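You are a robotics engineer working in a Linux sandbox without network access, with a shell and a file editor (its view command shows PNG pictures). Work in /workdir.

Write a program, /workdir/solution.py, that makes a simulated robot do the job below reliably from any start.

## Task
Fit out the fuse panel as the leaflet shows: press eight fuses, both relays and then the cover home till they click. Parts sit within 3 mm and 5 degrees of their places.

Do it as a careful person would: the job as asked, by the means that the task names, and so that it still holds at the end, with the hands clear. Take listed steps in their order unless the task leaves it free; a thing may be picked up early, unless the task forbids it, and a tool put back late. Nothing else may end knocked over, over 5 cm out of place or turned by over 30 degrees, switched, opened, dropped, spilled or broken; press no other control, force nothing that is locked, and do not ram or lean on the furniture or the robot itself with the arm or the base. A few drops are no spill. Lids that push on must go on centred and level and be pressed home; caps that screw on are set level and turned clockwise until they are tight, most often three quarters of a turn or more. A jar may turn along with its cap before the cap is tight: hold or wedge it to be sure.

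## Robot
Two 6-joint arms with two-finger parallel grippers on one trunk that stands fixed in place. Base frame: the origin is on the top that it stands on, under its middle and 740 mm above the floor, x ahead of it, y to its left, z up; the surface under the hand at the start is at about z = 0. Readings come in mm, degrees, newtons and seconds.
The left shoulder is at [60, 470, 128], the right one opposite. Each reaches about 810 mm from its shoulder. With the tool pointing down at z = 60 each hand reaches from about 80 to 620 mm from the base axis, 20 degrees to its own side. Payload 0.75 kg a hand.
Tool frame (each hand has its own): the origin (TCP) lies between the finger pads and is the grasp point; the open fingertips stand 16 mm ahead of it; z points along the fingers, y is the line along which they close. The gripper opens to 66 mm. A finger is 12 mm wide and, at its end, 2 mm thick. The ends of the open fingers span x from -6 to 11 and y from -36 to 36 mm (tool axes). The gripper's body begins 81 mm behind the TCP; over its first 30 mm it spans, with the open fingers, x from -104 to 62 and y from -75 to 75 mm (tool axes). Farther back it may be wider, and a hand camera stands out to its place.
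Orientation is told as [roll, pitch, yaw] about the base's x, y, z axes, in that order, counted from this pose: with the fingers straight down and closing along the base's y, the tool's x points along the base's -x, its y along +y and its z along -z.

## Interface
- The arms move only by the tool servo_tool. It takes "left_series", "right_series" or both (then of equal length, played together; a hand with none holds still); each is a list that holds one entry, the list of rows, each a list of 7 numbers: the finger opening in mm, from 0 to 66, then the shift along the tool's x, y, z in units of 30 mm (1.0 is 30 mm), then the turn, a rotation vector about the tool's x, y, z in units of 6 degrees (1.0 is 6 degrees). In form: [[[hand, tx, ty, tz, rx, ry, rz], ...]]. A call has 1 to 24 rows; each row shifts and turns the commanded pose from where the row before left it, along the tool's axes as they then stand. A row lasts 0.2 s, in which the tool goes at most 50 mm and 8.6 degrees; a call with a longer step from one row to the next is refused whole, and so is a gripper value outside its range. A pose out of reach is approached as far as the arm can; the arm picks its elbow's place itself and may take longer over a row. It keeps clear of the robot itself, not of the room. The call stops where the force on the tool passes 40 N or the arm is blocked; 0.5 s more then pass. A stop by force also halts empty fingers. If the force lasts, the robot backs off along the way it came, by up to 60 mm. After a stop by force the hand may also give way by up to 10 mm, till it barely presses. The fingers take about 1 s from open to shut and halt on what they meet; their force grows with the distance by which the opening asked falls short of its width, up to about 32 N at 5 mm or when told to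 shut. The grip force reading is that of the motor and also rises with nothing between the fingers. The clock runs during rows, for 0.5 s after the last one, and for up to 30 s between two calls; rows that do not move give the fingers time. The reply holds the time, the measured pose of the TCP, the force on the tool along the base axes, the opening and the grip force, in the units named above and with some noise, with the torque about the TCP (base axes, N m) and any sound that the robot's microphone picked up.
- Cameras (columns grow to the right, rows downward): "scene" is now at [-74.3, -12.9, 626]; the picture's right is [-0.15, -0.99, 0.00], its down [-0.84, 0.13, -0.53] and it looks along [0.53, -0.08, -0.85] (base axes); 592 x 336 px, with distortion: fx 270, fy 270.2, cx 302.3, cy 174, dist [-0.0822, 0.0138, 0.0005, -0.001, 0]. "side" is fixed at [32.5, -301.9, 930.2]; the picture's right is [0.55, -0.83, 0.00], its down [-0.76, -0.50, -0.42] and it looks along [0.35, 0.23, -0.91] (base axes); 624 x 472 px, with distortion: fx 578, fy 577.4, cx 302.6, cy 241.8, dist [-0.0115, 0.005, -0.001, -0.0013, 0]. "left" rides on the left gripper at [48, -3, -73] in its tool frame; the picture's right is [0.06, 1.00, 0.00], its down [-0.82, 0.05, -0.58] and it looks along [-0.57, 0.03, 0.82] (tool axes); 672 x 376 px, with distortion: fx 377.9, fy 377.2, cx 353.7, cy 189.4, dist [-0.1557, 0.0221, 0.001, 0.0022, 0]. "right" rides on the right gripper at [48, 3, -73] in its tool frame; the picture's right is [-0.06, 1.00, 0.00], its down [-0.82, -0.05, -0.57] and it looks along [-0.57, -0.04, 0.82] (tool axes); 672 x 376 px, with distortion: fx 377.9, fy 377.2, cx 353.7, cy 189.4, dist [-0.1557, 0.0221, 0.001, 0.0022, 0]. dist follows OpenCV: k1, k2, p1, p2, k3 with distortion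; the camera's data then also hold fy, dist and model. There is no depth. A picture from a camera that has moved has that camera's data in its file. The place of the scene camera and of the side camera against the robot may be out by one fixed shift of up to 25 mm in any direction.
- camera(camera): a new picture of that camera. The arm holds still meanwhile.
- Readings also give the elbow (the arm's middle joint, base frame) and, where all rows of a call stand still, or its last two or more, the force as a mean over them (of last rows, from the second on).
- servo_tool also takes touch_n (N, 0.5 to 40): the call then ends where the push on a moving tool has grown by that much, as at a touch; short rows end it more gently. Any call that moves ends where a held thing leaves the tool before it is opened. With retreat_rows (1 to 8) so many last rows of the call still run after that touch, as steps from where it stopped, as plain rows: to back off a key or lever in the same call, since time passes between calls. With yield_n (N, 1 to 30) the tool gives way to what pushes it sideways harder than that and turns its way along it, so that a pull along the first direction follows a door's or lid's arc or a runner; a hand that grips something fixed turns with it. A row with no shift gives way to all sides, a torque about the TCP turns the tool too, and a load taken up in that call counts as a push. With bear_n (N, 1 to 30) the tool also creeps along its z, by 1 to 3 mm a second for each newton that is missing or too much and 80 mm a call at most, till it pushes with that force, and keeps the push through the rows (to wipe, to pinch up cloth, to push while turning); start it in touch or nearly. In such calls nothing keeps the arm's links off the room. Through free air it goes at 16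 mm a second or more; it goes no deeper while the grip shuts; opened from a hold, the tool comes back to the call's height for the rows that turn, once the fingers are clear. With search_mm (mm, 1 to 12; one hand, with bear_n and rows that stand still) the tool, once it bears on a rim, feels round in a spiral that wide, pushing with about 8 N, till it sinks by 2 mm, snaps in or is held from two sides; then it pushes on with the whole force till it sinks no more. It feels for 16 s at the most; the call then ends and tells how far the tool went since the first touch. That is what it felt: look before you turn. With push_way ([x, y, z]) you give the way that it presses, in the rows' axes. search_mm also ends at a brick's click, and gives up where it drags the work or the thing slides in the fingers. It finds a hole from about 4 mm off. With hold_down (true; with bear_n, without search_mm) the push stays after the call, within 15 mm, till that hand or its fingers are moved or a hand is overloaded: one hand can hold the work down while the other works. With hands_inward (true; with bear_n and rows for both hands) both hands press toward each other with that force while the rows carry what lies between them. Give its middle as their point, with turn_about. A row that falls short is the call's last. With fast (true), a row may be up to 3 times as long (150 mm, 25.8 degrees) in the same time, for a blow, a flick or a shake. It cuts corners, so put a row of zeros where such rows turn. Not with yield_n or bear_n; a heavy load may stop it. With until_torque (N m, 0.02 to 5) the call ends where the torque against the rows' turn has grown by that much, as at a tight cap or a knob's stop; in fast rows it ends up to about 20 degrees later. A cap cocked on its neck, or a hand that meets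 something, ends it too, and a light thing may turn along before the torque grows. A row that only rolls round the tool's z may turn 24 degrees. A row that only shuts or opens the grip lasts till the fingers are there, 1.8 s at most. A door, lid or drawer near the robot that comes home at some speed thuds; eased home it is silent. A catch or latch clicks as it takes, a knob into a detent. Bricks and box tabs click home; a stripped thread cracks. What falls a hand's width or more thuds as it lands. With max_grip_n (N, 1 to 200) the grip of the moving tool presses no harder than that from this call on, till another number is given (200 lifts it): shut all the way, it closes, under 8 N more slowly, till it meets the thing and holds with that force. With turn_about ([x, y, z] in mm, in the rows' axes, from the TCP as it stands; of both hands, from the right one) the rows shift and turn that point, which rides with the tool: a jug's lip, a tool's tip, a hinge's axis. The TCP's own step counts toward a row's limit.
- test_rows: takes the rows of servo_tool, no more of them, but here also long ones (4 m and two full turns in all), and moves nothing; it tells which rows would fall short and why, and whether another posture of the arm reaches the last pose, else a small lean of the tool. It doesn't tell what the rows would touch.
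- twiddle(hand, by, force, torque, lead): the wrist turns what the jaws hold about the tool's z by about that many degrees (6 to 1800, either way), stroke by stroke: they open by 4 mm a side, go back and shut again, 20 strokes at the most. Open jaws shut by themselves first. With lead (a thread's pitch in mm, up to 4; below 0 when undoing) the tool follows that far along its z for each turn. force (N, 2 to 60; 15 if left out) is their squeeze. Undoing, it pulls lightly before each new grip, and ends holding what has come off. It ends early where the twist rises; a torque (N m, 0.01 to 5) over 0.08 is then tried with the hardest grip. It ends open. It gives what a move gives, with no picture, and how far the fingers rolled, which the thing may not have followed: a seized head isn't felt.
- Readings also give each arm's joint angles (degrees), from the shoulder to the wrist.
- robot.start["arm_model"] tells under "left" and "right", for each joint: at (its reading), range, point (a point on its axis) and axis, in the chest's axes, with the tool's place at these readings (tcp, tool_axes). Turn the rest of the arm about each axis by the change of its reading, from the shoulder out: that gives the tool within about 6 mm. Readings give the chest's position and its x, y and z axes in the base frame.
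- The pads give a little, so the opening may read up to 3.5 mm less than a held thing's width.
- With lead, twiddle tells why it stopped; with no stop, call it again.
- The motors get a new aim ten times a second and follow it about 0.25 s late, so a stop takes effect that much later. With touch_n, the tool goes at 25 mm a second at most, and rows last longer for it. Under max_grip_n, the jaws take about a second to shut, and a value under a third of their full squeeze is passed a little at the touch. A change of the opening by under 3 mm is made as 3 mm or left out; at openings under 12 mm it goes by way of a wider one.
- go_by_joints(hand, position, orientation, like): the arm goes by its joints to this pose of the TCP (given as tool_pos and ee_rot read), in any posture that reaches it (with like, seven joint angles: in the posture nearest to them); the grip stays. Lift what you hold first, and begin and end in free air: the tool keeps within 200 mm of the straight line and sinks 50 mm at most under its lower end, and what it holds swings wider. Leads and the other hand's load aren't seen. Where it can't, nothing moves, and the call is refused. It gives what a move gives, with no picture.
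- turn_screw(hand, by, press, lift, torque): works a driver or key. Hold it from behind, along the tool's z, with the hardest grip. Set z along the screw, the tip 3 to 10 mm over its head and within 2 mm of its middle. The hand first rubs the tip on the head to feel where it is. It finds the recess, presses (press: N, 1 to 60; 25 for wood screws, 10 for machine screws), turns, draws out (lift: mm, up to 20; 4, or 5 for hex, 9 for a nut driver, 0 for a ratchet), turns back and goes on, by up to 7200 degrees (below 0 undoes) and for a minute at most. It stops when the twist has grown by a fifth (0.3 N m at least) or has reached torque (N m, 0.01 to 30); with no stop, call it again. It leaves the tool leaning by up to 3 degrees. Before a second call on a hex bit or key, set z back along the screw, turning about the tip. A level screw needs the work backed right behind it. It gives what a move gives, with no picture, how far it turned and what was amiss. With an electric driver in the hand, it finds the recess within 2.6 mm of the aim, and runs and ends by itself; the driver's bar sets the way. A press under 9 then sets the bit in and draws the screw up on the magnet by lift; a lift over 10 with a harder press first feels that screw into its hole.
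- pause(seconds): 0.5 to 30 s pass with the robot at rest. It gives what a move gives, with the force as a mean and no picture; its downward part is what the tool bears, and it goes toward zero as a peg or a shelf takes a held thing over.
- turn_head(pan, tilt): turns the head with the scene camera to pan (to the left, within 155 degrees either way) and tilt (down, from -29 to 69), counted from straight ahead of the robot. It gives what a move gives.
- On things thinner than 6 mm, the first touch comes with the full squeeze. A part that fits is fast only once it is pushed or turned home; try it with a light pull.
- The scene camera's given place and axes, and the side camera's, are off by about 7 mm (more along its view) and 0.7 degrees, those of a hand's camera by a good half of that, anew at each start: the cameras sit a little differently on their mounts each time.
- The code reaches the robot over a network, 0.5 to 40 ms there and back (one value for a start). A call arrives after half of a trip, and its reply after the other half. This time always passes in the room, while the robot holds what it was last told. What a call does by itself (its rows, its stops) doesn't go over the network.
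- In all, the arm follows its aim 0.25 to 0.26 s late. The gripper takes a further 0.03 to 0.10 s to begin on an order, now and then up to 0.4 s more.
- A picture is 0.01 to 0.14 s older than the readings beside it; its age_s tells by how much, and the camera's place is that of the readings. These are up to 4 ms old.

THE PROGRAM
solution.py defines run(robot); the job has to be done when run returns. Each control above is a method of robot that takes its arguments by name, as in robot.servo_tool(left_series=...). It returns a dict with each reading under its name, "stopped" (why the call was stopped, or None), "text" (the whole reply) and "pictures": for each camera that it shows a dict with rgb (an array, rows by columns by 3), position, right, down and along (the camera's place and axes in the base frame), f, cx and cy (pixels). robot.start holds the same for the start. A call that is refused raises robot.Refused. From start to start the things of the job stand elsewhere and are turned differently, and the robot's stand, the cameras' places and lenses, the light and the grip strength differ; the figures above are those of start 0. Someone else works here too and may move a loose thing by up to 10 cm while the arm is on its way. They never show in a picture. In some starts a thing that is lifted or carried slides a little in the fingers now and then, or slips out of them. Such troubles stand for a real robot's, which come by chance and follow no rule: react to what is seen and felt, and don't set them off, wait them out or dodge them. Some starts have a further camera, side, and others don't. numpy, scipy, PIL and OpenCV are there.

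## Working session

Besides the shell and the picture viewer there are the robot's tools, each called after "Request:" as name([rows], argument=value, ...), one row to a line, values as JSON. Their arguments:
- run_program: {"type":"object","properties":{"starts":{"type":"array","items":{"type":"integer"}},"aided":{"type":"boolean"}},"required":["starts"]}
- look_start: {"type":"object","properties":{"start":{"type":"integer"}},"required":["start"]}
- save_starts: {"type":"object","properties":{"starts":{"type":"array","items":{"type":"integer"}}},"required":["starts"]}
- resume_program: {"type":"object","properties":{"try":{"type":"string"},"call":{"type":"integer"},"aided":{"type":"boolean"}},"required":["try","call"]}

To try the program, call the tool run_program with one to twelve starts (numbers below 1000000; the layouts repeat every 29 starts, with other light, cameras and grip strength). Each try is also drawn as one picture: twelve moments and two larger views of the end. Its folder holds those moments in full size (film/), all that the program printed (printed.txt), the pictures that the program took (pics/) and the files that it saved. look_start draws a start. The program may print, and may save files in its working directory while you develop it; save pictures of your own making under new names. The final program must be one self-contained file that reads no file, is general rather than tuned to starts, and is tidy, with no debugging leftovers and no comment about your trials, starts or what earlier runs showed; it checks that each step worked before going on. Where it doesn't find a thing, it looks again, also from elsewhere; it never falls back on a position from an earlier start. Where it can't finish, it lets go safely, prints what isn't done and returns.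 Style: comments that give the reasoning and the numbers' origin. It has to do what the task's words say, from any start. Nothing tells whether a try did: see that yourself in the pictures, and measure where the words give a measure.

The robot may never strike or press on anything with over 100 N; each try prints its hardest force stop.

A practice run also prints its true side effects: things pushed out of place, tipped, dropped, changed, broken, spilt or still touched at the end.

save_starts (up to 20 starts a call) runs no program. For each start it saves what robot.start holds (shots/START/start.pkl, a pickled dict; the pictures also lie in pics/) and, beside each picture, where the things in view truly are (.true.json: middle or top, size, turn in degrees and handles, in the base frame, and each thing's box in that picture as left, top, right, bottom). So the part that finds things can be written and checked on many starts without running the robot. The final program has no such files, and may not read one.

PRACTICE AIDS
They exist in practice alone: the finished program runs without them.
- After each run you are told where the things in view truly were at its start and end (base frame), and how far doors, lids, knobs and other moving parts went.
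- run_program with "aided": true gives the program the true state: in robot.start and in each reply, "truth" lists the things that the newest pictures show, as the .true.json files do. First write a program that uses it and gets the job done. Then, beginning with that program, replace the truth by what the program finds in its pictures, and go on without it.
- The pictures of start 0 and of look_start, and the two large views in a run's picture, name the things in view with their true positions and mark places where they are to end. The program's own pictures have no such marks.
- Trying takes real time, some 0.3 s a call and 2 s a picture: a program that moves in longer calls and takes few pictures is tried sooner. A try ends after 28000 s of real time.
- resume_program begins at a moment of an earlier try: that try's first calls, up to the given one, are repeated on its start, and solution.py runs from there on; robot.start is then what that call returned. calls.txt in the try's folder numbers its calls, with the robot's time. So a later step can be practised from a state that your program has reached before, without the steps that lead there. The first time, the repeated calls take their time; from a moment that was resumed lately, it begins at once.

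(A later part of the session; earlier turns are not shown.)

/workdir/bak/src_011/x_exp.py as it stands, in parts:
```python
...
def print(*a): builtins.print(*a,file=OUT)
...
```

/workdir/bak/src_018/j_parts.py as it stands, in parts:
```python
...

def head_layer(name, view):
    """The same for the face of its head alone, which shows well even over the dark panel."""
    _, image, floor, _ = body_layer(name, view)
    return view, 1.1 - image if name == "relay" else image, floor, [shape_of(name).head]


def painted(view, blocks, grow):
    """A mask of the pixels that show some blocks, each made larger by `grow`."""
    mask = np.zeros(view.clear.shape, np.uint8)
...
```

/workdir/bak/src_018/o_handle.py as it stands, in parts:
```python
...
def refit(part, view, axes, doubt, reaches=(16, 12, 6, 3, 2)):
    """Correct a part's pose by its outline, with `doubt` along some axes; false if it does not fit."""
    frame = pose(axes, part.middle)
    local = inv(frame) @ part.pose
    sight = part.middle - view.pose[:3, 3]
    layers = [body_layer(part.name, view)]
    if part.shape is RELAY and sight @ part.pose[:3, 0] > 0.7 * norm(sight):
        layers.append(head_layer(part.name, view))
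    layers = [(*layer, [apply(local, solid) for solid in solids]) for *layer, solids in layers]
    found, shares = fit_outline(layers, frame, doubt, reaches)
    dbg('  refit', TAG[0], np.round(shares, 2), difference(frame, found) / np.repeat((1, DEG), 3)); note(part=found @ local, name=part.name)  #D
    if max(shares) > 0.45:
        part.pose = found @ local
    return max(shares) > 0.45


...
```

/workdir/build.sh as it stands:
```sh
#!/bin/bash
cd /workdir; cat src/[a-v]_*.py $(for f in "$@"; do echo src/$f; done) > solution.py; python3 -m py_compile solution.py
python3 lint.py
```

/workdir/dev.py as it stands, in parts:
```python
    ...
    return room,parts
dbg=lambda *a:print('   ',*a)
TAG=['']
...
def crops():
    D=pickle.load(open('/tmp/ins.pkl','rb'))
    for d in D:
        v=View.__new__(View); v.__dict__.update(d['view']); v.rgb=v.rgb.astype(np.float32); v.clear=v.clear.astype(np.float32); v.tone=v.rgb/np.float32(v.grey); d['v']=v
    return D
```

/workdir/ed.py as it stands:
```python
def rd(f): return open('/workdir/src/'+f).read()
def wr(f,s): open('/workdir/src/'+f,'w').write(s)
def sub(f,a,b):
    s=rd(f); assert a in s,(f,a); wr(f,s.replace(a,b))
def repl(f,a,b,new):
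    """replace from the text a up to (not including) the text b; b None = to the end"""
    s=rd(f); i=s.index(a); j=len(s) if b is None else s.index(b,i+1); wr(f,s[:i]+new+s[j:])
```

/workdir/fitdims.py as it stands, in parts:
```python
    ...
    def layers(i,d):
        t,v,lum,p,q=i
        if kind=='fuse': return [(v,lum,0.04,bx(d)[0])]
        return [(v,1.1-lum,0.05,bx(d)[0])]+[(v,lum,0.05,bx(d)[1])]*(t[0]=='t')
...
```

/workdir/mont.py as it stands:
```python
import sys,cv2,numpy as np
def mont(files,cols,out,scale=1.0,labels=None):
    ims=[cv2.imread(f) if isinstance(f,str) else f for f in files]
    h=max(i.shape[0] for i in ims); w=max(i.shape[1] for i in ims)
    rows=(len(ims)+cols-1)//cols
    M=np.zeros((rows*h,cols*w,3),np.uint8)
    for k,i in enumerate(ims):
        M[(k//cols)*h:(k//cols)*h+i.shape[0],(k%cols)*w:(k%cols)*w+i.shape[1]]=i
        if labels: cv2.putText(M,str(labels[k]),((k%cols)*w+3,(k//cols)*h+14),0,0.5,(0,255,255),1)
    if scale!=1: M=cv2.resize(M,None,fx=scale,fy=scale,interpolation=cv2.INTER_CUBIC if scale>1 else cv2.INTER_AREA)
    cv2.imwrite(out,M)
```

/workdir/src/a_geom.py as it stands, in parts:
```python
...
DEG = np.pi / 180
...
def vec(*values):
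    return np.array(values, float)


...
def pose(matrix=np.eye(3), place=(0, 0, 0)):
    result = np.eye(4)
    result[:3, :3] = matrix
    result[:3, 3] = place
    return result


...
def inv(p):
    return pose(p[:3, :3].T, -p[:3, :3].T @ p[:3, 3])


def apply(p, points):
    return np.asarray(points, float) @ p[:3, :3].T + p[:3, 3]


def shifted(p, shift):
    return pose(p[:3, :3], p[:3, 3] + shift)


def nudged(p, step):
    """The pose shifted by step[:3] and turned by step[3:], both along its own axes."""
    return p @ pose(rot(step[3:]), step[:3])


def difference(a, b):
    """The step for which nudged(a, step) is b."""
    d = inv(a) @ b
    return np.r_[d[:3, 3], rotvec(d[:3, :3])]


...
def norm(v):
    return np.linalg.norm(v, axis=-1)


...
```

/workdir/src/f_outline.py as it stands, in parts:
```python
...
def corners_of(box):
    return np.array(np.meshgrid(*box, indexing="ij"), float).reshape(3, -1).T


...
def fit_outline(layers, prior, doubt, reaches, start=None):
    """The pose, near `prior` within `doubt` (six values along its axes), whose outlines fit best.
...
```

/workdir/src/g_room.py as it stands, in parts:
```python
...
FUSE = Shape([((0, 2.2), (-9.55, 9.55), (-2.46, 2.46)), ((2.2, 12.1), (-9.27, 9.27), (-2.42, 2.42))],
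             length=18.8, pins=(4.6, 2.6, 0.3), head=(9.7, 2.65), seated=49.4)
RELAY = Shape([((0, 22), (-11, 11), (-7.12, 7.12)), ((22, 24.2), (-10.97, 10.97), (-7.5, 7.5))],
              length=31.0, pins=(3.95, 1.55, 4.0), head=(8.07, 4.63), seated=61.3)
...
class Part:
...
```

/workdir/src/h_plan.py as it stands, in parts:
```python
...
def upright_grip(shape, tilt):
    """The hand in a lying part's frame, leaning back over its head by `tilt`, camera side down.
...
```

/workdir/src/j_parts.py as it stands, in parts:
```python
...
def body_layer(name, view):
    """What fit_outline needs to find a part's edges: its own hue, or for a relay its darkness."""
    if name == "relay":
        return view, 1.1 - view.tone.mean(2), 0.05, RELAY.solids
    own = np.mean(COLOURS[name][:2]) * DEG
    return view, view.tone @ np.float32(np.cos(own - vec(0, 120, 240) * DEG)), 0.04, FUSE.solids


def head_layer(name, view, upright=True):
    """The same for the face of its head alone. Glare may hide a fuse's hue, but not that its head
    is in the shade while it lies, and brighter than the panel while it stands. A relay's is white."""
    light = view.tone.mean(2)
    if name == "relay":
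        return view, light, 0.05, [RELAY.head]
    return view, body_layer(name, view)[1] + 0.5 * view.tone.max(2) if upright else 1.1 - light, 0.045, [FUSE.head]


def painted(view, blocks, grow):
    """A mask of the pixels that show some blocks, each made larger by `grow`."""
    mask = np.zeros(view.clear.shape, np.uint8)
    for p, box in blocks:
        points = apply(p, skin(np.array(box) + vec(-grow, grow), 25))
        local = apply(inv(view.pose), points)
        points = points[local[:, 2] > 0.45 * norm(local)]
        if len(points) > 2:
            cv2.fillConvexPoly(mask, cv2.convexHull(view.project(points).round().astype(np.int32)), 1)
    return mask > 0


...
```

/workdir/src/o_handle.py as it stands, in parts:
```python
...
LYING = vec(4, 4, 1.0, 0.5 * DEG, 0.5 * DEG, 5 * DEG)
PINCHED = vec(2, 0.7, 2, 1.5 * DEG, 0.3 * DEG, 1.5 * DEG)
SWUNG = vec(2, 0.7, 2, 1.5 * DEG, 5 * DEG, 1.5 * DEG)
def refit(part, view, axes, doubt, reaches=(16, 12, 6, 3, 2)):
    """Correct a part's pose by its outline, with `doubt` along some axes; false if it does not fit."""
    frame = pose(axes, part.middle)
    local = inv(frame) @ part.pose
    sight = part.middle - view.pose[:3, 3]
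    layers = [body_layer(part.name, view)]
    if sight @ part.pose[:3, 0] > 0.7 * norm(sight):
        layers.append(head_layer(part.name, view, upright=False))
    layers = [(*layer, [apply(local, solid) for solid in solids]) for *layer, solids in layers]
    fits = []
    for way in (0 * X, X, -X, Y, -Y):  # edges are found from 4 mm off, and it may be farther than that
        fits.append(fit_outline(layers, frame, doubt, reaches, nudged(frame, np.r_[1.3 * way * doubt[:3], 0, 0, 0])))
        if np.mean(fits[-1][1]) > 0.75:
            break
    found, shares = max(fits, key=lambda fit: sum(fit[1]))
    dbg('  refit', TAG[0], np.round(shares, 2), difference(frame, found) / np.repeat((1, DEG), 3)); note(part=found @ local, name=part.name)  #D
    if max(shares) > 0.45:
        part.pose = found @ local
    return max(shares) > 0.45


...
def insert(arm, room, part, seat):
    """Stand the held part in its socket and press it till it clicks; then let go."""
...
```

```bash
cd /workdir && sed -i "s/^dbg=lambda \*a:print('   ',\*a)/VERB=[0]\ndbg=lambda *a:VERB[0] and print('   ',*a)/" dev.py && cat > e1.py <<'EOF'
from dev import *
D=[d for d in crops() if d['tag']=='lift' and d['name']!='relay']
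def fit(d,P,doubt,reaches,head):
    v=d['v']; frame=pose(d['hand'][:3,:3],apply(P,FUSE.middle)); local=inv(frame)@P
    L=[body_layer(d['name'],v)]
    if head: L.append((v,1.1-v.tone.mean(2),0.045,[corners_of(((0,0),(-head[0],head[0]),(-head[1],head[1])))]))
    L=[(*l,[apply(local,s) for s in S]) for *l,S in L]
    f,s=fit_outline(L,frame,doubt,reaches); return f@local,s
for head in (None,(9.55,2.46),(9.3,2.35)):
    R=[];B=[]
    for d in D:
        H=d['hand']; P=d['P']; odd=d['run'] in('018:16','018:19') and d['name']=='brown'
        if odd: P=pose(H[:3,:3]@upright_grip(FUSE,47.5*DEG)[:3,:3].T,d['P'][:3,3])
        P0=P; P=nudged(P,vec(0.5,0,0.7,0,0,0))
        P,s=fit(d,P,PINCHED,(12,8,4,2),head); P1=P; P,s=fit(d,P,SWUNG,(4,3,2),head)
        e=difference(P0,P)/np.repeat((1,DEG),3)
        if s[0]<0.65: B.append((d['run'],round(d['t']),np.round(s,2),e[[0,2,4]],(difference(P0,P1)/np.repeat((1,DEG),3))[[0,2]]))
        else: R.append(e[[0,1,2,4]])
    print(head,np.percentile(R,(5,50,95),axis=0).T.ravel())
    for b in B: print('  ',*b)
EOF
python3 e1.py
```

```text
None [-0.17  0.01  0.21 -0.05 -0.    0.09 -0.07 -0.    0.06 -0.11 -0.01  0.12]
   018:16 1007 [0.49] [-0.56  0.05  0.03] [-0.5   0.03]
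   018:16 1108 [0.53] [-0.01 -0.02  0.28] [-0.   -0.03]
   018:16 1206 [0.45] [ 0.11 -0.19  0.01] [ 0.14 -0.21]
   018:19 834 [0.52] [-1.94  0.55 -0.73] [-1.9   0.55]
   017:0 755 [0.48] [ 0.12 -0.05  0.01] [ 0.15 -0.06]
   017:3 887 [0.58] [ 0.23 -0.08  0.02] [ 0.25 -0.09]
(9.55, 2.46) [-4.88 -2.41 -0.28 -0.36 -0.01  0.4   0.11  0.94  1.96  0.04  1.17  2.48]
   018:16 1007 [0.46 0.98] [-3.84  1.32  3.01] [-4.71  1.62]
   018:16 1108 [0.52 1.  ] [-0.1   0.13  9.62] [-0.53  0.21]
   018:16 1206 [0.48 1.  ] [-4.91  1.65  0.56] [-4.7   1.57]
   018:19 834 [0.53 0.96] [-3.92  1.14  0.18] [-3.64  1.05]
   017:0 755 [0.49 1.  ] [-0.07  0.03  3.77] [-1.19  0.42]
   017:3 887 [0.62 1.  ] [-1.81  0.63  0.66] [-1.23  0.41]
(9.3, 2.35) [-7.25 -4.97 -2.46 -0.57 -0.03  0.6   0.93  1.89  2.94  0.91  2.12  3.44]
   018:16 1007 [0.48 0.97] [-7.1   2.48  2.32] [-7.16  2.5 ]
   018:16 1206 [0.47 0.98] [-7.72  2.63  0.87] [-7.38  2.51]
   018:19 834 [0.45 1.  ] [-7.21  2.15  1.15] [-6.39  1.89]
   017:0 755 [0.41 1.  ] [-4.3   1.57  2.13] [-4.53  1.65]
   017:3 887 [0.54 1.  ] [-4.67  1.66  1.6 ] [-2.89  1.02]
```

```bash
cd /workdir && cat > /tmp/p1.py <<'EOF'
import sys; sys.path.insert(0,'/workdir')
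from ed import *
repl('j_parts.py','def head_layer','def painted','''def head_layer(name, view):
    """The same for the face of its head alone: a relay's label is white, a fuse outshines the panel."""
    if name == "relay":
        return view, view.tone.mean(2), 0.05, [RELAY.head]
    return view, body_layer(name, view)[1] + 0.5 * view.tone.max(2), 0.045, [FUSE.head]


''')
sub('o_handle.py','''    if sight @ part.pose[:3, 0] > 0.7 * norm(sight):
        layers.append(head_layer(part.name, view, upright=False))''','''    if part.shape is RELAY and sight @ part.pose[:3, 0] > 0.7 * norm(sight):
        layers.append(head_layer(part.name, view))''')
sub('o_handle.py','''    if max(shares) > 0.45:
        part.pose = found @ local
    return max(shares) > 0.45
''','''    if max(shares) < 0.38:  # glare on a face can take half of the outline away
        return False
    part.pose = found @ local
    return True
''')
EOF
python3 /tmp/p1.py && ./build.sh x_log.py && cat > e1.py <<'EOF'
from dev import *
import dev
S=[]
dev.dbg=lambda *a:S.append(a[2])
D=[d for d in crops() if d['tag'] in('take','pick')]
r=np.random.default_rng(1); E=[]; t=time.time()
for d in D:
    part=Part(d['name'],shifted(d['P'],np.r_[r.uniform(-5,5,2),0])); ok=refit(part,d['v'],np.eye(3),LYING)
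    e=part.middle-apply(d['P'],part.shape.middle); E.append(norm(e[:2]))
    if not ok or norm(e[:2])>1.5: print(d['run'],round(d['t']),d['tag'],d['name'],ok,e,S[-1])
print(len(D),np.percentile(E,(50,90)),(time.time()-t)/len(D))
EOF
python3 e1.py
```

```text
018:10 342 pick orange False [-1.88 -0.77  0.  ] [0.]
018:14 520 take blue False [-3.94  1.33  0.  ] [0.]
018:16 916 take brown True [-4.37  3.16  0.31] [0.84]
018:16 959 take brown True [-5.18  3.81  0.37] [0.82]
018:16 1277 pick brown True [0.56 8.98 0.76] [0.88]
018:18 674 pick red False [3.61 2.32 0.  ] [0.]
018:18 978 pick relay True [-3.81 -4.16  1.54] [0.45]
018:25 333 pick orange False [-3.77  4.66  0.  ] [0.]
018:25 466 pick blue True [ 1.97 -2.   -8.09] [0.72]
341 [0.03 0.11] 0.024641773917458275
```

Request:
run_program(starts=[16,19,25,22,21,1,4,5,6,9,15,17], aided=true)

```text
start 16: the program ran to its end; ended at 1053 s after 857 calls; force stops 0; side effects: none; picture: runs/019_start16/film.png
truly, at the start (base frame, mm): red blade fuse middle [235.0, -127.0, 3.0], turned 95.0 degrees; blue blade fuse middle [192.0, -205.0, 3.0], turned 22.0 degrees; orange blade fuse middle [234.0, -181.0, 3.0], turned -104.0 degrees; green blade fuse middle [438.0, -386.0, 3.0], turned -79.0 degrees; brown blade fuse middle [203.0, -43.0, 3.0], turned 129.0 degrees; yellow blade fuse middle [489.0, -197.0, 3.0], turned -3.0 degrees; red blade fuse middle [426.0, -199.0, 3.0], turned -84.0 degrees; blue blade fuse middle [151.0, -144.0, 3.0], turned 146.0 degrees; relay middle [373.0, -192.0, 8.0], turned 57.0 degrees; relay middle [479.0, -146.0, 8.0], turned -39.0 degrees; clear panel cover middle [340.0, 161.0, 28.0], turned -8.0 degrees; purple blade fuse middle [335.0, -239.0, 18.0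], turned -90.0 degrees; fuse holder middle [355.0, -260.0, 9.0], turned -90.0 degrees; white blade fuse middle [263.0, -281.0, 18.0], turned -90.0 degrees; brass crank nut middle [410.0, 290.0, 16.0], turned -90.0 degrees; leaflet middle [629.0, -60.0, 133.0], turned -90.0 degrees
truly, at the end (base frame, mm): red blade fuse middle [338.0, -54.0, 40.0], turned 90.0 degrees; blue blade fuse middle [338.0, -87.0, 41.0], turned 90.0 degrees; orange blade fuse middle [385.0, -54.0, 41.0], turned 90.0 degrees; green blade fuse middle [385.0, -87.0, 41.0], turned 90.0 degrees; brown blade fuse middle [338.0, 12.0, 40.0], turned 90.0 degrees; yellow blade fuse middle [338.0, -21.0, 40.0], turned 90.0 degrees; red blade fuse middle [385.0, 12.0, 40.0], turned 90.0 degrees; blue blade fuse middle [385.0, -21.0, 41.0], turned 90.0 degrees; relay middle [338.0, -129.0, 48.0], turned 90.0 degrees; relay middle [385.0, -128.0, 47.0], turned 90.0 degrees; clear panel cover middle [355.0, -60.0, 58.0], turned -89.0 degrees; food mill bowl middle [377.0, 566.0, 66.0], turned -90.0 degrees; small pumpkin roll middle [265.0, -520.0, 37.0], turned -90.0 degrees; sugared slate board middle [265.0, -520.0, 4.0], turned -90.0 degrees; mill paddle middle [325.0, 325.0, 62.0], turned -90.0 degrees; bearing sleeve middle [410.0, 360.0, 32.0], turned -90.0 degrees
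Setback: the part stands in its socket but has not clicked
Setback: the part has slid in the fingers

start 19: the program ran to its end; ended at 1084 s after 863 calls; force stops 3, the hardest at 44 N; side effects: none; picture: runs/019_start19/film.png
truly, at the start (base frame, mm): red blade fuse middle [150.0, -316.0, 3.0], turned 161.0 degrees; blue blade fuse middle [417.0, -374.0, 3.0], turned 94.0 degrees; orange blade fuse middle [346.0, -372.0, 3.0], turned 71.0 degrees; green blade fuse middle [148.0, -43.0, 3.0], turned -102.0 degrees; brown blade fuse middle [131.0, -199.0, 3.0], turned 50.0 degrees; yellow blade fuse middle [94.0, -117.0, 3.0], turned 73.0 degrees; red blade fuse middle [222.0, 58.0, 3.0], turned 70.0 degrees; blue blade fuse middle [192.0, -9.0, 3.0], turned -75.0 degrees; relay middle [165.0, -91.0, 8.0], turned -109.0 degrees; relay middle [354.0, -193.0, 12.0], turned 17.0 degrees; clear panel cover middle [369.0, 129.0, 28.0], turned -13.0 degrees; small pumpkin roll middle [265.0, -520.0, 37.0], turned -90.0 degrees; sugared slate board middle [265.0, -520.0, 4.0], turned -90.0 degrees; white blade fuse middle [263.0, -281.0, 18.0], turned -90.0 degrees; fuse holder middle [355.0, -260.0, 9.0], turned -90.0 degrees; purple blade fuse middle [335.0, -239.0, 18.0], turned -90.0 degrees
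truly, at the end (base frame, mm): red blade fuse middle [385.0, 12.0, 40.0], turned 90.0 degrees; blue blade fuse middle [338.0, -87.0, 41.0], turned 90.0 degrees; orange blade fuse middle [385.0, -54.0, 40.0], turned 90.0 degrees; green blade fuse middle [385.0, -87.0, 40.0], turned 90.0 degrees; brown blade fuse middle [338.0, 12.0, 40.0], turned 90.0 degrees; yellow blade fuse middle [338.0, -21.0, 41.0], turned 90.0 degrees; red blade fuse middle [338.0, -54.0, 40.0], turned 90.0 degrees; blue blade fuse middle [385.0, -21.0, 40.0], turned 90.0 degrees; relay middle [385.0, -128.0, 47.0], turned 90.0 degrees; relay middle [338.0, -128.0, 47.0], turned 90.0 degrees; clear panel cover middle [355.0, -60.0, 58.0], turned -89.0 degrees; food mill bowl middle [377.0, 566.0, 66.0], turned -90.0 degrees; small pumpkin roll middle [265.0, -520.0, 37.0], turned -90.0 degrees; sugared slate board middle [265.0, -520.0, 4.0], turned -90.0 degrees; mill paddle middle [325.0, 325.0, 62.0], turned -90.0 degrees; bearing sleeve middle [410.0, 360.0, 32.0], turned -90.0 degrees
Setback: stopped in row 1 (right hand): the force on the tool passed its limit at 40 N (the readings are from after the stop); the commanded pose is now the measured one
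Setback: stopped in row 1 (right hand): the force on the tool passed its limit at 43 N (the readings are from after the stop); the commanded pose is now the measured one
Setback: stopped in row 1 (right hand): the force on the tool passed its limit at 44 N (the readings are from after the stop); the commanded pose is now the measured one

start 25: the program ran to its end; ended at 1035 s after 855 calls; force stops 0; side effects: none; picture: runs/019_start25/film.png
truly, at the start (base frame, mm): red blade fuse middle [284.0, -415.0, 3.0], turned -6.0 degrees; blue blade fuse middle [281.0, -251.0, 3.0], turned -173.0 degrees; orange blade fuse middle [470.0, 28.0, 3.0], turned 178.0 degrees; green blade fuse middle [229.0, -183.0, 3.0], turned 49.0 degrees; brown blade fuse middle [464.0, -265.0, 3.0], turned -73.0 degrees; yellow blade fuse middle [371.0, -270.0, 3.0], turned -129.0 degrees; red blade fuse middle [420.0, -455.0, 3.0], turned 133.0 degrees; blue blade fuse middle [478.0, -337.0, 3.0], turned 53.0 degrees; relay middle [541.0, -412.0, 8.0], turned -38.0 degrees; relay middle [202.0, -125.0, 8.0], turned -19.0 degrees; clear panel cover middle [251.0, 73.0, 28.0], turned 5.0 degrees; food mill bowl middle [377.0, 516.0, 66.0], turned -90.0 degrees; bearing sleeve middle [410.0, 310.0, 32.0], turned -90.0 degrees; thumb nut middle [465.0, 315.0, 16.0], turned -90.0 degrees; leaflet middle [629.0, 490.0, 133.0], turned -90.0 degrees; mill paddle middle [325.0, 275.0, 62.0], turned -90.0 degrees
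truly, at the end (base frame, mm): red blade fuse middle [338.0, -104.0, 40.0], turned 90.0 degrees; blue blade fuse middle [385.0, -71.0, 40.0], turned 90.0 degrees; orange blade fuse middle [385.0, -104.0, 40.0], turned 90.0 degrees; green blade fuse middle [385.0, -137.0, 40.0], turned 90.0 degrees; brown blade fuse middle [338.0, -38.0, 41.0], turned 90.0 degrees; yellow blade fuse middle [338.0, -71.0, 40.0], turned 90.0 degrees; red blade fuse middle [385.0, -38.0, 41.0], turned 90.0 degrees; blue blade fuse middle [338.0, -137.0, 41.0], turned 90.0 degrees; relay middle [385.0, -179.0, 47.0], turned 90.0 degrees; relay middle [338.0, -179.0, 47.0], turned 90.0 degrees; clear panel cover middle [355.0, -110.0, 58.0], turned -90.0 degrees; food mill bowl middle [377.0, 516.0, 66.0], turned -90.0 degrees; small pumpkin roll middle [265.0, -570.0, 37.0], turned -90.0 degrees; white blade fuse middle [227.0, -342.0, 18.0], turned -93.0 degrees; sugared slate board middle [265.0, -570.0, 4.0], turned -90.0 degrees; fuse holder middle [320.0, -326.0, 9.0], turned -93.0 degrees
Setback: the part stands in its socket but has not clicked

start 22: the program ran to its end; ended at 1357 s after 1125 calls; force stops 0; side effects: none; picture: runs/019_start22/film.png
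truly, at the start (base frame, mm): red blade fuse middle [227.0, -57.0, 3.0], turned 23.0 degrees; blue blade fuse middle [455.0, -72.0, 3.0], turned 18.0 degrees; orange blade fuse middle [439.0, 152.0, 3.0], turned 135.0 degrees; green blade fuse middle [487.0, -113.0, 3.0], turned -45.0 degrees; brown blade fuse middle [493.0, 4.0, 3.0], turned -176.0 degrees; yellow blade fuse middle [465.0, -155.0, 3.0], turned 99.0 degrees; red blade fuse middle [359.0, -338.0, 3.0], turned 78.0 degrees; blue blade fuse middle [504.0, -172.0, 3.0], turned 90.0 degrees; relay middle [409.0, -412.0, 8.0], turned 52.0 degrees; relay middle [211.0, -109.0, 8.0], turned 58.0 degrees; clear panel cover middle [199.0, 91.0, 28.0], turned -79.0 degrees; purple blade fuse middle [335.0, -239.0, 18.0], turned -90.0 degrees; fuse holder middle [355.0, -260.0, 9.0], turned -90.0 degrees; white blade fuse middle [263.0, -281.0, 18.0], turned -90.0 degrees; small pumpkin roll middle [265.0, -520.0, 37.0], turned -90.0 degrees; brass crank nut middle [410.0, 290.0, 16.0], turned -90.0 degrees
truly, at the end (base frame, mm): red blade fuse middle [338.0, -54.0, 40.0], turned 90.0 degrees; blue blade fuse middle [385.0, -21.0, 41.0], turned 90.0 degrees; orange blade fuse middle [385.0, -54.0, 40.0], turned 90.0 degrees; green blade fuse middle [385.0, -87.0, 41.0], turned 90.0 degrees; brown blade fuse middle [338.0, 12.0, 41.0], turned 90.0 degrees; yellow blade fuse middle [338.0, -21.0, 40.0], turned 90.0 degrees; red blade fuse middle [385.0, 12.0, 41.0], turned 90.0 degrees; blue blade fuse middle [338.0, -87.0, 40.0], turned -90.0 degrees; relay middle [338.0, -128.0, 47.0], turned 90.0 degrees; relay middle [385.0, -128.0, 47.0], turned 90.0 degrees; clear panel cover middle [355.0,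 -60.0, 58.0], turned 90.0 degrees; food mill bowl middle [377.0, 566.0, 66.0], turned -90.0 degrees; small pumpkin roll middle [265.0, -520.0, 37.0], turned -90.0 degrees; mill paddle middle [325.0, 325.0, 62.0], turned -90.0 degrees; sugared slate board middle [265.0, -520.0, 4.0], turned -90.0 degrees; bearing sleeve middle [410.0, 360.0, 32.0], turned -90.0 degrees
Setback: stopped in row 11 (right hand): the held thing left the tool; the commanded pose is now the measured one
Setback: the part is no longer there
Setback: the part has slid in the fingers
Setback: stopped in row 15 (right hand): the held thing left the tool; the commanded pose is now the measured one
Setback: the part does not come to lie as it should
Setback: the pins do not find their slots

start 21: the program ran to its end; ended at 1233 s after 1026 calls; force stops 1, the hardest at 40 N; side effects: none; picture: runs/019_start21/film.png
truly, at the start (base frame, mm): red blade fuse middle [451.0, -22.0, 3.0], turned 4.0 degrees; blue blade fuse middle [484.0, -161.0, 3.0], turned -145.0 degrees; orange blade fuse middle [264.0, -23.0, 3.0], turned 119.0 degrees; green blade fuse middle [179.0, -67.0, 3.0], turned -85.0 degrees; brown blade fuse middle [252.0, -335.0, 3.0], turned 89.0 degrees; yellow blade fuse middle [473.0, -374.0, 3.0], turned -128.0 degrees; red blade fuse middle [473.0, -96.0, 3.0], turned 25.0 degrees; blue blade fuse middle [490.0, -22.0, 3.0], turned -145.0 degrees; relay middle [206.0, -81.0, 8.0], turned -79.0 degrees; relay middle [241.0, -177.0, 8.0], turned 16.0 degrees; clear panel cover middle [388.0, 159.0, 28.0], turned -2.0 degrees; purple blade fuse middle [335.0, -239.0, 18.0], turned -90.0 degrees; white blade fuse middle [263.0, -281.0, 18.0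], turned -90.0 degrees; fuse holder middle [355.0, -260.0, 9.0], turned -90.0 degrees; brass crank nut middle [410.0, 290.0, 16.0], turned -90.0 degrees; mill paddle middle [325.0, 325.0, 62.0], turned -90.0 degrees
truly, at the end (base frame, mm): red blade fuse middle [338.0, -54.0, 40.0], turned 90.0 degrees; blue blade fuse middle [338.0, -87.0, 40.0], turned 90.0 degrees; orange blade fuse middle [385.0, -54.0, 40.0], turned 90.0 degrees; green blade fuse middle [385.0, -87.0, 40.0], turned 90.0 degrees; brown blade fuse middle [338.0, 12.0, 40.0], turned 90.0 degrees; yellow blade fuse middle [338.0, -21.0, 41.0], turned 90.0 degrees; red blade fuse middle [385.0, 12.0, 41.0], turned 90.0 degrees; blue blade fuse middle [385.0, -21.0, 41.0], turned 90.0 degrees; relay middle [338.0, -128.0, 47.0], turned 90.0 degrees; relay middle [385.0, -127.0, 47.0], turned 90.0 degrees; clear panel cover middle [355.0, -60.0, 58.0], turned -89.0 degrees; food mill bowl middle [377.0, 565.0, 66.0], turned -90.0 degrees; small pumpkin roll middle [265.0, -520.0, 37.0], turned -90.0 degrees; sugared slate board middle [265.0, -520.0, 4.0], turned -90.0 degrees; mill paddle middle [325.0, 325.0, 62.0], turned -90.0 degrees; bearing sleeve middle [410.0, 360.0, 32.0], turned -90.0 degrees
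Setback: the part has slid in the fingers
Setback: stopped in row 1 (right hand): the held thing left the tool; the commanded pose is now the measured one
Setback: stopped in row 1 (right hand): the force on the tool passed its limit at 40 N (the readings are from after the stop); the commanded pose is now the measured one
Setback: the part is no longer there

start 1: the program ran to its end; ended at 1923 s after 1490 calls; force stops 0; side effects: none; picture: runs/019_start1/film.png
truly, at the start (base frame, mm): red blade fuse middle [407.0, -395.0, 3.0], turned 58.0 degrees; blue blade fuse middle [498.0, -79.0, 3.0], turned -133.0 degrees; orange blade fuse middle [444.0, -169.0, 3.0], turned -116.0 degrees; green blade fuse middle [509.0, -330.0, 3.0], turned -66.0 degrees; brown blade fuse middle [501.0, -174.0, 3.0], turned 89.0 degrees; yellow blade fuse middle [133.0, -301.0, 3.0], turned -174.0 degrees; red blade fuse middle [226.0, -72.0, 3.0], turned 28.0 degrees; blue blade fuse middle [457.0, -44.0, 3.0], turned -95.0 degrees; relay middle [232.0, 20.0, 8.0], turned -175.0 degrees; relay middle [237.0, -146.0, 8.0], turned -163.0 degrees; clear panel cover middle [331.0, 171.0, 28.0], turned 176.0 degrees; purple blade fuse middle [335.0, -239.0, 18.0], turned -90.0 degrees; fuse holder middle [355.0, -260.0, 9.0], turned -90.0 degrees; white blade fuse middle [263.0, -281.0, 18.0], turned -90.0 degrees; brass crank nut middle [410.0, 290.0, 16.0], turned -90.0 degrees; leaflet middle [629.0, -60.0, 133.0], turned -90.0 degrees
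truly, at the end (base frame, mm): red blade fuse middle [338.0, -54.0, 41.0], turned 90.0 degrees; blue blade fuse middle [385.0, -21.0, 41.0], turned 90.0 degrees; orange blade fuse middle [385.0, -54.0, 40.0], turned 90.0 degrees; green blade fuse middle [385.0, -87.0, 41.0], turned 90.0 degrees; brown blade fuse middle [338.0, 12.0, 40.0], turned 90.0 degrees; yellow blade fuse middle [338.0, -21.0, 40.0], turned 90.0 degrees; red blade fuse middle [385.0, 12.0, 40.0], turned 90.0 degrees; blue blade fuse middle [338.0, -87.0, 41.0], turned 90.0 degrees; relay middle [338.0, -128.0, 47.0], turned 90.0 degrees; relay middle [385.0, -128.0, 47.0], turned 90.0 degrees; clear panel cover middle [342.0, -60.0, 63.0], turned -92.0 degrees; food mill bowl middle [377.0, 565.0, 66.0], turned -90.0 degrees; small pumpkin roll middle [265.0, -520.0, 37.0], turned -90.0 degrees; sugared slate board middle [265.0, -520.0, 4.0], turned -90.0 degrees; mill paddle middle [325.0, 325.0, 62.0], turned -90.0 degrees; bearing sleeve middle [410.0, 360.0, 32.0], turned -90.0 degrees
Setback: the part has slid in the fingers
Setback: the cover does not click
Setback: stopped in row 1 (right hand): the held thing left the tool; the commanded pose is now the measured one
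Setback: no cover is to be seen
Setback: no cover is to be seen
Setback: no cover is to be seen
Setback: no cover is to be seen
Setback: no cover is to be seen
Setback: no cover is to be seen
Not done: the cover

start 4: the program ran to its end; ended at 968 s after 773 calls; force stops 0; side effects: none; picture: runs/019_start4/film.png
truly, at the start (base frame, mm): red blade fuse middle [258.0, -356.0, 3.0], turned -161.0 degrees; blue blade fuse middle [497.0, -209.0, 3.0], turned 55.0 degrees; orange blade fuse middle [477.0, -150.0, 3.0], turned -79.0 degrees; green blade fuse middle [460.0, -340.0, 3.0], turned 38.0 degrees; brown blade fuse middle [223.0, -223.0, 3.0], turned -126.0 degrees; yellow blade fuse middle [197.0, -306.0, 3.0], turned -119.0 degrees; red blade fuse middle [490.0, -94.0, 3.0], turned 167.0 degrees; blue blade fuse middle [203.0, -40.0, 3.0], turned 1.0 degrees; relay middle [155.0, -30.0, 8.0], turned -162.0 degrees; relay middle [141.0, -293.0, 8.0], turned 39.0 degrees; clear panel cover middle [260.0, 138.0, 28.0], turned -7.0 degrees; purple blade fuse middle [335.0, -239.0, 18.0], turned -90.0 degrees; white blade fuse middle [263.0, -281.0, 18.0], turned -90.0 degrees; fuse holder middle [355.0, -260.0, 9.0], turned -90.0 degrees; leaflet middle [629.0, -60.0, 133.0], turned -90.0 degrees; brass crank nut middle [410.0, 290.0, 16.0], turned -90.0 degrees
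truly, at the end (base frame, mm): red blade fuse middle [338.0, -54.0, 40.0], turned 90.0 degrees; blue blade fuse middle [338.0, -87.0, 40.0], turned 90.0 degrees; orange blade fuse middle [385.0, -54.0, 41.0], turned 90.0 degrees; green blade fuse middle [385.0, -87.0, 40.0], turned 90.0 degrees; brown blade fuse middle [338.0, 12.0, 41.0], turned 90.0 degrees; yellow blade fuse middle [338.0, -21.0, 40.0], turned 90.0 degrees; red blade fuse middle [385.0, 12.0, 40.0], turned 90.0 degrees; blue blade fuse middle [385.0, -21.0, 40.0], turned 90.0 degrees; relay middle [386.0, -128.0, 47.0], turned 90.0 degrees; relay middle [338.0, -129.0, 47.0], turned 90.0 degrees; clear panel cover middle [355.0, -60.0, 58.0], turned -90.0 degrees; small pumpkin roll middle [265.0, -520.0, 37.0], turned -90.0 degrees; food mill bowl middle [377.0, 566.0, 66.0], turned -90.0 degrees; sugared slate board middle [265.0, -520.0, 4.0], turned -90.0 degrees; mill paddle middle [325.0, 325.0, 62.0], turned -90.0 degrees; bearing sleeve middle [410.0, 360.0, 32.0], turned -90.0 degrees

start 5: the program ran to its end; ended at 950 s after 757 calls; force stops 8, the hardest at 57 N; side effects: none; picture: runs/019_start5/film.png
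truly, at the start (base frame, mm): red blade fuse middle [438.0, -338.0, 3.0], turned -128.0 degrees; blue blade fuse middle [479.0, -86.0, 3.0], turned -62.0 degrees; orange blade fuse middle [247.0, -102.0, 3.0], turned -10.0 degrees; green blade fuse middle [113.0, -129.0, 3.0], turned -57.0 degrees; brown blade fuse middle [139.0, -88.0, 3.0], turned -16.0 degrees; yellow blade fuse middle [456.0, -195.0, 3.0], turned -14.0 degrees; red blade fuse middle [197.0, -324.0, 3.0], turned -147.0 degrees; blue blade fuse middle [108.0, -269.0, 3.0], turned 107.0 degrees; relay middle [487.0, -347.0, 8.0], turned 38.0 degrees; relay middle [217.0, -148.0, 8.0], turned -91.0 degrees; clear panel cover middle [362.0, 141.0, 28.0], turned -6.0 degrees; food mill bowl middle [377.0, 566.0, 66.0], turned -90.0 degrees; small pumpkin roll middle [265.0, -520.0, 37.0], turned -90.0 degrees; bearing sleeve middle [410.0, 360.0, 32.0], turned -90.0 degrees; thumb nut middle [465.0, 365.0, 16.0], turned -90.0 degrees; sugared slate board middle [265.0, -520.0, 4.0], turned -90.0 degrees
truly, at the end (base frame, mm): red blade fuse middle [385.0, 12.0, 41.0], turned 90.0 degrees; blue blade fuse middle [338.0, -87.0, 41.0], turned 90.0 degrees; orange blade fuse middle [385.0, -54.0, 40.0], turned 90.0 degrees; green blade fuse middle [385.0, -87.0, 40.0], turned 90.0 degrees; brown blade fuse middle [139.0, -88.0, 3.0], turned -16.0 degrees; yellow blade fuse middle [456.0, -195.0, 3.0], turned -14.0 degrees; red blade fuse middle [190.0, -326.0, 3.0], turned -136.0 degrees; blue blade fuse middle [385.0, -21.0, 41.0], turned 90.0 degrees; relay middle [487.0, -347.0, 8.0], turned 38.0 degrees; relay middle [217.0, -148.0, 8.0], turned -91.0 degrees; clear panel cover middle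 [362.0, 141.0, 28.0], turned -6.0 degrees; food mill bowl middle [377.0, 566.0, 66.0], turned -90.0 degrees; small pumpkin roll middle [265.0, -520.0, 37.0], turned -90.0 degrees; mill paddle middle [325.0, 325.0, 62.0], turned -90.0 degrees; sugared slate board middle [265.0, -520.0, 4.0], turned -90.0 degrees; bearing sleeve middle [410.0, 360.0, 32.0], turned -90.0 degrees
Setback: the part is no longer there
Setback: the part does not come to lie as it should
Setback: stopped in row 1 (right hand): the force on the tool passed its limit at 45 N (the readings are from after the stop); the commanded pose is now the measured one
Setback: stopped in row 1 (right hand): the force on the tool passed its limit at 45 N (the readings are from after the stop); the commanded pose is now the measured one
Setback: stopped in row 1 (right hand): the force on the tool passed its limit at 52 N (the readings are from after the stop); the commanded pose is now the measured one
Setback: stopped in row 1 (right hand): the force on the tool passed its limit at 57 N (the readings are from after the stop); the commanded pose is now the measured one
Setback: stopped in row 1 (right hand): the force on the tool passed its limit at 46 N (the readings are from after the stop); the commanded pose is now the measured one
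Setback: stopped in row 1 (right hand): the force on the tool passed its limit at 42 N (the readings are from after the stop); the commanded pose is now the measured one
Setback: stopped in row 1 (right hand): the force on the tool passed its limit at 45 N (the readings are from after the stop); the commanded pose is now the measured one
Setback: stopped in row 1 (right hand): the force on the tool passed its limit at 53 N (the readings are from after the stop); the commanded pose is now the measured one
Not done: red at -17, 6 mm from the panel's middle; yellow at -17, 39 mm from the panel's middle; brown at -17, 72 mm from the panel's middle; relay at 30, -68 mm from the panel's middle; relay at -17, -68 mm from the panel's middle; the cover

start 6: the program ran to its end; ended at 1634 s after 1256 calls; force stops 0; side effects: none; picture: runs/019_start6/film.png
truly, at the start (base frame, mm): red blade fuse middle [460.0, -105.0, 3.0], turned 139.0 degrees; blue blade fuse middle [350.0, -305.0, 3.0], turned -170.0 degrees; orange blade fuse middle [433.0, -301.0, 3.0], turned -18.0 degrees; green blade fuse middle [389.0, -322.0, 3.0], turned -24.0 degrees; brown blade fuse middle [199.0, -189.0, 3.0], turned 135.0 degrees; yellow blade fuse middle [511.0, -230.0, 3.0], turned 105.0 degrees; red blade fuse middle [231.0, 32.0, 3.0], turned 83.0 degrees; blue blade fuse middle [451.0, 14.0, 3.0], turned 2.0 degrees; relay middle [549.0, -335.0, 8.0], turned -127.0 degrees; relay middle [169.0, -66.0, 8.0], turned 101.0 degrees; clear panel cover middle [375.0, 190.0, 28.0], turned -6.0 degrees; purple blade fuse middle [335.0, -189.0, 18.0], turned -90.0 degrees; white blade fuse middle [263.0, -231.0, 18.0], turned -90.0 degrees; fuse holder middle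 [355.0, -210.0, 9.0], turned -90.0 degrees; leaflet middle [628.0, 15.0, 133.0], turned -92.0 degrees; small pumpkin roll middle [265.0, -470.0, 37.0], turned -90.0 degrees
truly, at the end (base frame, mm): red blade fuse middle [460.0, -105.0, 3.0], turned 139.0 degrees; blue blade fuse middle [350.0, -305.0, 3.0], turned -170.0 degrees; orange blade fuse middle [433.0, -301.0, 3.0], turned -18.0 degrees; green blade fuse middle [392.0, -421.0, 3.0], turned -26.0 degrees; brown blade fuse middle [199.0, -189.0, 3.0], turned 135.0 degrees; yellow blade fuse middle [511.0, -230.0, 3.0], turned 105.0 degrees; red blade fuse middle [231.0, 32.0, 3.0], turned 83.0 degrees; blue blade fuse middle [451.0, 14.0, 3.0], turned 2.0 degrees; relay middle [549.0, -335.0, 8.0], turned -127.0 degrees; relay middle [169.0, -66.0, 8.0], turned 101.0 degrees; clear panel cover middle [375.0, 190.0, 28.0], turned -6.0 degrees; small pumpkin roll middle [265.0, -470.0, 37.0], turned -90.0 degrees; mill paddle middle [325.0, 375.0, 62.0], turned -90.0 degrees; food mill bowl middle [377.0, 615.0, 66.0], turned -90.0 degrees; sugared slate board middle [265.0, -470.0, 4.0], turned -90.0 degrees; bearing sleeve middle [410.0, 410.0, 32.0], turned -90.0 degrees
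Setback: the fingers shut on nothing
Setback: no green is to be seen
Setback: no green is to be seen
Setback: no green is to be seen
Setback: no green is to be seen
Setback: no green is to be seen
Setback: no green is to be seen
Setback: no green is to be seen
Not done: green at 30, -27 mm from the panel's middle; orange at 30, 6 mm from the panel's middle; blue at 30, 39 mm from the panel's middle; red at 30, 72 mm from the panel's middle; blue at -17, -27 mm from the panel's middle; red at -17, 6 mm from the panel's middle; yellow at -17, 39 mm from the panel's middle; brown at -17, 72 mm from the panel's middle; relay at 30, -68 mm from the panel's middle; relay at -17, -68 mm from the panel's middle; the cover

start 9: the program ran to its end; ended at 1070 s after 825 calls; force stops 0; side effects: none; picture: runs/019_start9/film.png
truly, at the start (base frame, mm): red blade fuse middle [470.0, -71.0, 3.0], turned 12.0 degrees; blue blade fuse middle [231.0, -22.0, 3.0], turned -169.0 degrees; orange blade fuse middle [490.0, -230.0, 3.0], turned -119.0 degrees; green blade fuse middle [361.0, -374.0, 3.0], turned 174.0 degrees; brown blade fuse middle [170.0, -60.0, 3.0], turned -43.0 degrees; yellow blade fuse middle [464.0, -107.0, 3.0], turned 86.0 degrees; red blade fuse middle [139.0, -227.0, 3.0], turned -24.0 degrees; blue blade fuse middle [484.0, -150.0, 3.0], turned 44.0 degrees; relay middle [177.0, -170.0, 8.0], turned 121.0 degrees; relay middle [479.0, 60.0, 8.0], turned -107.0 degrees; clear panel cover middle [325.0, 137.0, 28.0], turned -10.0 degrees; purple blade fuse middle [335.0, -239.0, 18.0], turned -90.0 degrees; white blade fuse middle [263.0, -281.0, 18.0], turned -90.0 degrees; fuse holder middle [355.0, -260.0, 9.0], turned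 -90.0 degrees; small pumpkin roll middle [265.0, -520.0, 37.0], turned -90.0 degrees; mill paddle middle [325.0, 325.0, 62.0], turned -90.0 degrees
truly, at the end (base frame, mm): red blade fuse middle [385.0, 12.0, 40.0], turned 90.0 degrees; blue blade fuse middle [338.0, -87.0, 40.0], turned 90.0 degrees; orange blade fuse middle [385.0, -54.0, 41.0], turned 90.0 degrees; green blade fuse middle [385.0, -87.0, 40.0], turned 90.0 degrees; brown blade fuse middle [338.0, 12.0, 41.0], turned 90.0 degrees; yellow blade fuse middle [338.0, -21.0, 40.0], turned 90.0 degrees; red blade fuse middle [338.0, -54.0, 41.0], turned 90.0 degrees; blue blade fuse middle [385.0, -21.0, 40.0], turned 90.0 degrees; relay middle [385.0, -129.0, 47.0], turned 90.0 degrees; relay middle [338.0, -129.0, 47.0], turned 90.0 degrees; clear panel cover middle [355.0, -60.0, 58.0], turned -90.0 degrees; small pumpkin roll middle [265.0, -520.0, 37.0], turned -90.0 degrees; food mill bowl middle [377.0, 565.0, 66.0], turned -90.0 degrees; sugared slate board middle [265.0, -520.0, 4.0], turned -90.0 degrees; mill paddle middle [325.0, 325.0, 62.0], turned -90.0 degrees; bearing sleeve middle [410.0, 360.0, 32.0], turned -90.0 degrees

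start 15: the program ran to its end; ended at 1446 s after 1202 calls; force stops 0; side effects: none; picture: runs/019_start15/film.png
truly, at the start (base frame, mm): red blade fuse middle [178.0, -34.0, 3.0], turned 14.0 degrees; blue blade fuse middle [470.0, -67.0, 3.0], turned -25.0 degrees; orange blade fuse middle [453.0, -364.0, 3.0], turned 9.0 degrees; green blade fuse middle [460.0, -123.0, 3.0], turned -56.0 degrees; brown blade fuse middle [207.0, -125.0, 3.0], turned -74.0 degrees; yellow blade fuse middle [508.0, -196.0, 3.0], turned 93.0 degrees; red blade fuse middle [159.0, -267.0, 3.0], turned -129.0 degrees; blue blade fuse middle [202.0, -180.0, 3.0], turned 32.0 degrees; relay middle [380.0, 149.0, 8.0], turned 31.0 degrees; relay middle [394.0, -351.0, 8.0], turned 101.0 degrees; clear panel cover middle [222.0, 145.0, 28.0], turned 6.0 degrees; purple blade fuse middle [335.0, -239.0, 18.0], turned -90.0 degrees; fuse holder middle [355.0, -260.0, 9.0], turned -90.0 degrees; white blade fuse middle [263.0, -281.0, 18.0], turned -90.0 degrees; brass crank nut middle [410.0, 290.0, 16.0], turned -90.0 degrees; mill paddle middle [325.0, 325.0, 62.0], turned -90.0 degrees
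truly, at the end (base frame, mm): red blade fuse middle [385.0, 12.0, 40.0], turned 90.0 degrees; blue blade fuse middle [338.0, -87.0, 41.0], turned 90.0 degrees; orange blade fuse middle [385.0, -54.0, 40.0], turned 90.0 degrees; green blade fuse middle [385.0, -87.0, 40.0], turned 90.0 degrees; brown blade fuse middle [338.0, 12.0, 40.0], turned 90.0 degrees; yellow blade fuse middle [338.0, -21.0, 40.0], turned 90.0 degrees; red blade fuse middle [338.0, -54.0, 40.0], turned 90.0 degrees; blue blade fuse middle [385.0, -21.0, 40.0], turned 90.0 degrees; relay middle [385.0, -128.0, 47.0], turned 90.0 degrees; relay middle [338.0, -129.0, 47.0], turned 90.0 degrees; clear panel cover middle [355.0, -60.0, 58.0], turned 90.0 degrees; food mill bowl middle [377.0, 566.0, 66.0], turned -90.0 degrees; small pumpkin roll middle [265.0, -520.0, 37.0], turned -90.0 degrees; sugared slate board middle [265.0, -520.0, 4.0], turned -90.0 degrees; mill paddle middle [325.0, 325.0, 62.0], turned -90.0 degrees; bearing sleeve middle [410.0, 360.0, 32.0], turned -90.0 degrees
Setback: the part does not come to lie as it should
Setback: the fingers landed on something
Setback: the part does not come to lie as it should
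Setback: the pins do not find their slots
Setback: the pins do not find their slots

start 17: the program ran to its end; ended at 1075 s after 836 calls; force stops 0; side effects: none; picture: runs/019_start17/film.png
truly, at the start (base frame, mm): red blade fuse middle [202.0, -322.0, 3.0], turned 28.0 degrees; blue blade fuse middle [451.0, -195.0, 3.0], turned 151.0 degrees; orange blade fuse middle [460.0, 81.0, 3.0], turned -26.0 degrees; green blade fuse middle [501.0, -199.0, 3.0], turned -47.0 degrees; brown blade fuse middle [284.0, -345.0, 3.0], turned -47.0 degrees; yellow blade fuse middle [453.0, -72.0, 3.0], turned -10.0 degrees; red blade fuse middle [144.0, -127.0, 3.0], turned 106.0 degrees; blue blade fuse middle [338.0, -350.0, 3.0], turned 128.0 degrees; relay middle [488.0, 29.0, 8.0], turned -136.0 degrees; relay middle [210.0, -34.0, 8.0], turned 136.0 degrees; clear panel cover middle [400.0, 173.0, 28.0], turned -169.0 degrees; purple blade fuse middle [335.0, -239.0, 18.0], turned -90.0 degrees; white blade fuse middle [263.0, -281.0, 18.0], turned -90.0 degrees; fuse holder middle [355.0, -260.0, 9.0], turned -90.0 degrees; brass crank nut middle [410.0, 290.0, 16.0], turned -90.0 degrees; leaflet middle [629.0, -60.0, 133.0], turned -90.0 degrees
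truly, at the end (base frame, mm): red blade fuse middle [338.0, -54.0, 40.0], turned 90.0 degrees; blue blade fuse middle [385.0, -21.0, 40.0], turned 90.0 degrees; orange blade fuse middle [385.0, -54.0, 40.0], turned 90.0 degrees; green blade fuse middle [385.0, -87.0, 40.0], turned 90.0 degrees; brown blade fuse middle [338.0, 12.0, 40.0], turned 90.0 degrees; yellow blade fuse middle [338.0, -21.0, 40.0], turned 90.0 degrees; red blade fuse middle [385.0, 12.0, 41.0], turned 90.0 degrees; blue blade fuse middle [338.0, -87.0, 40.0], turned 90.0 degrees; relay middle [385.0, -128.0, 47.0], turned 90.0 degrees; relay middle [338.0, -128.0, 47.0], turned 90.0 degrees; clear panel cover middle [355.0, -60.0, 58.0], turned -90.0 degrees; food mill bowl middle [377.0, 565.0, 66.0], turned -90.0 degrees; small pumpkin roll middle [265.0, -520.0, 37.0], turned -90.0 degrees; mill paddle middle [325.0, 325.0, 62.0], turned -90.0 degrees; sugared slate board middle [265.0, -520.0, 4.0], turned -90.0 degrees; bearing sleeve middle [410.0, 360.0, 32.0], turned -90.0 degrees
```

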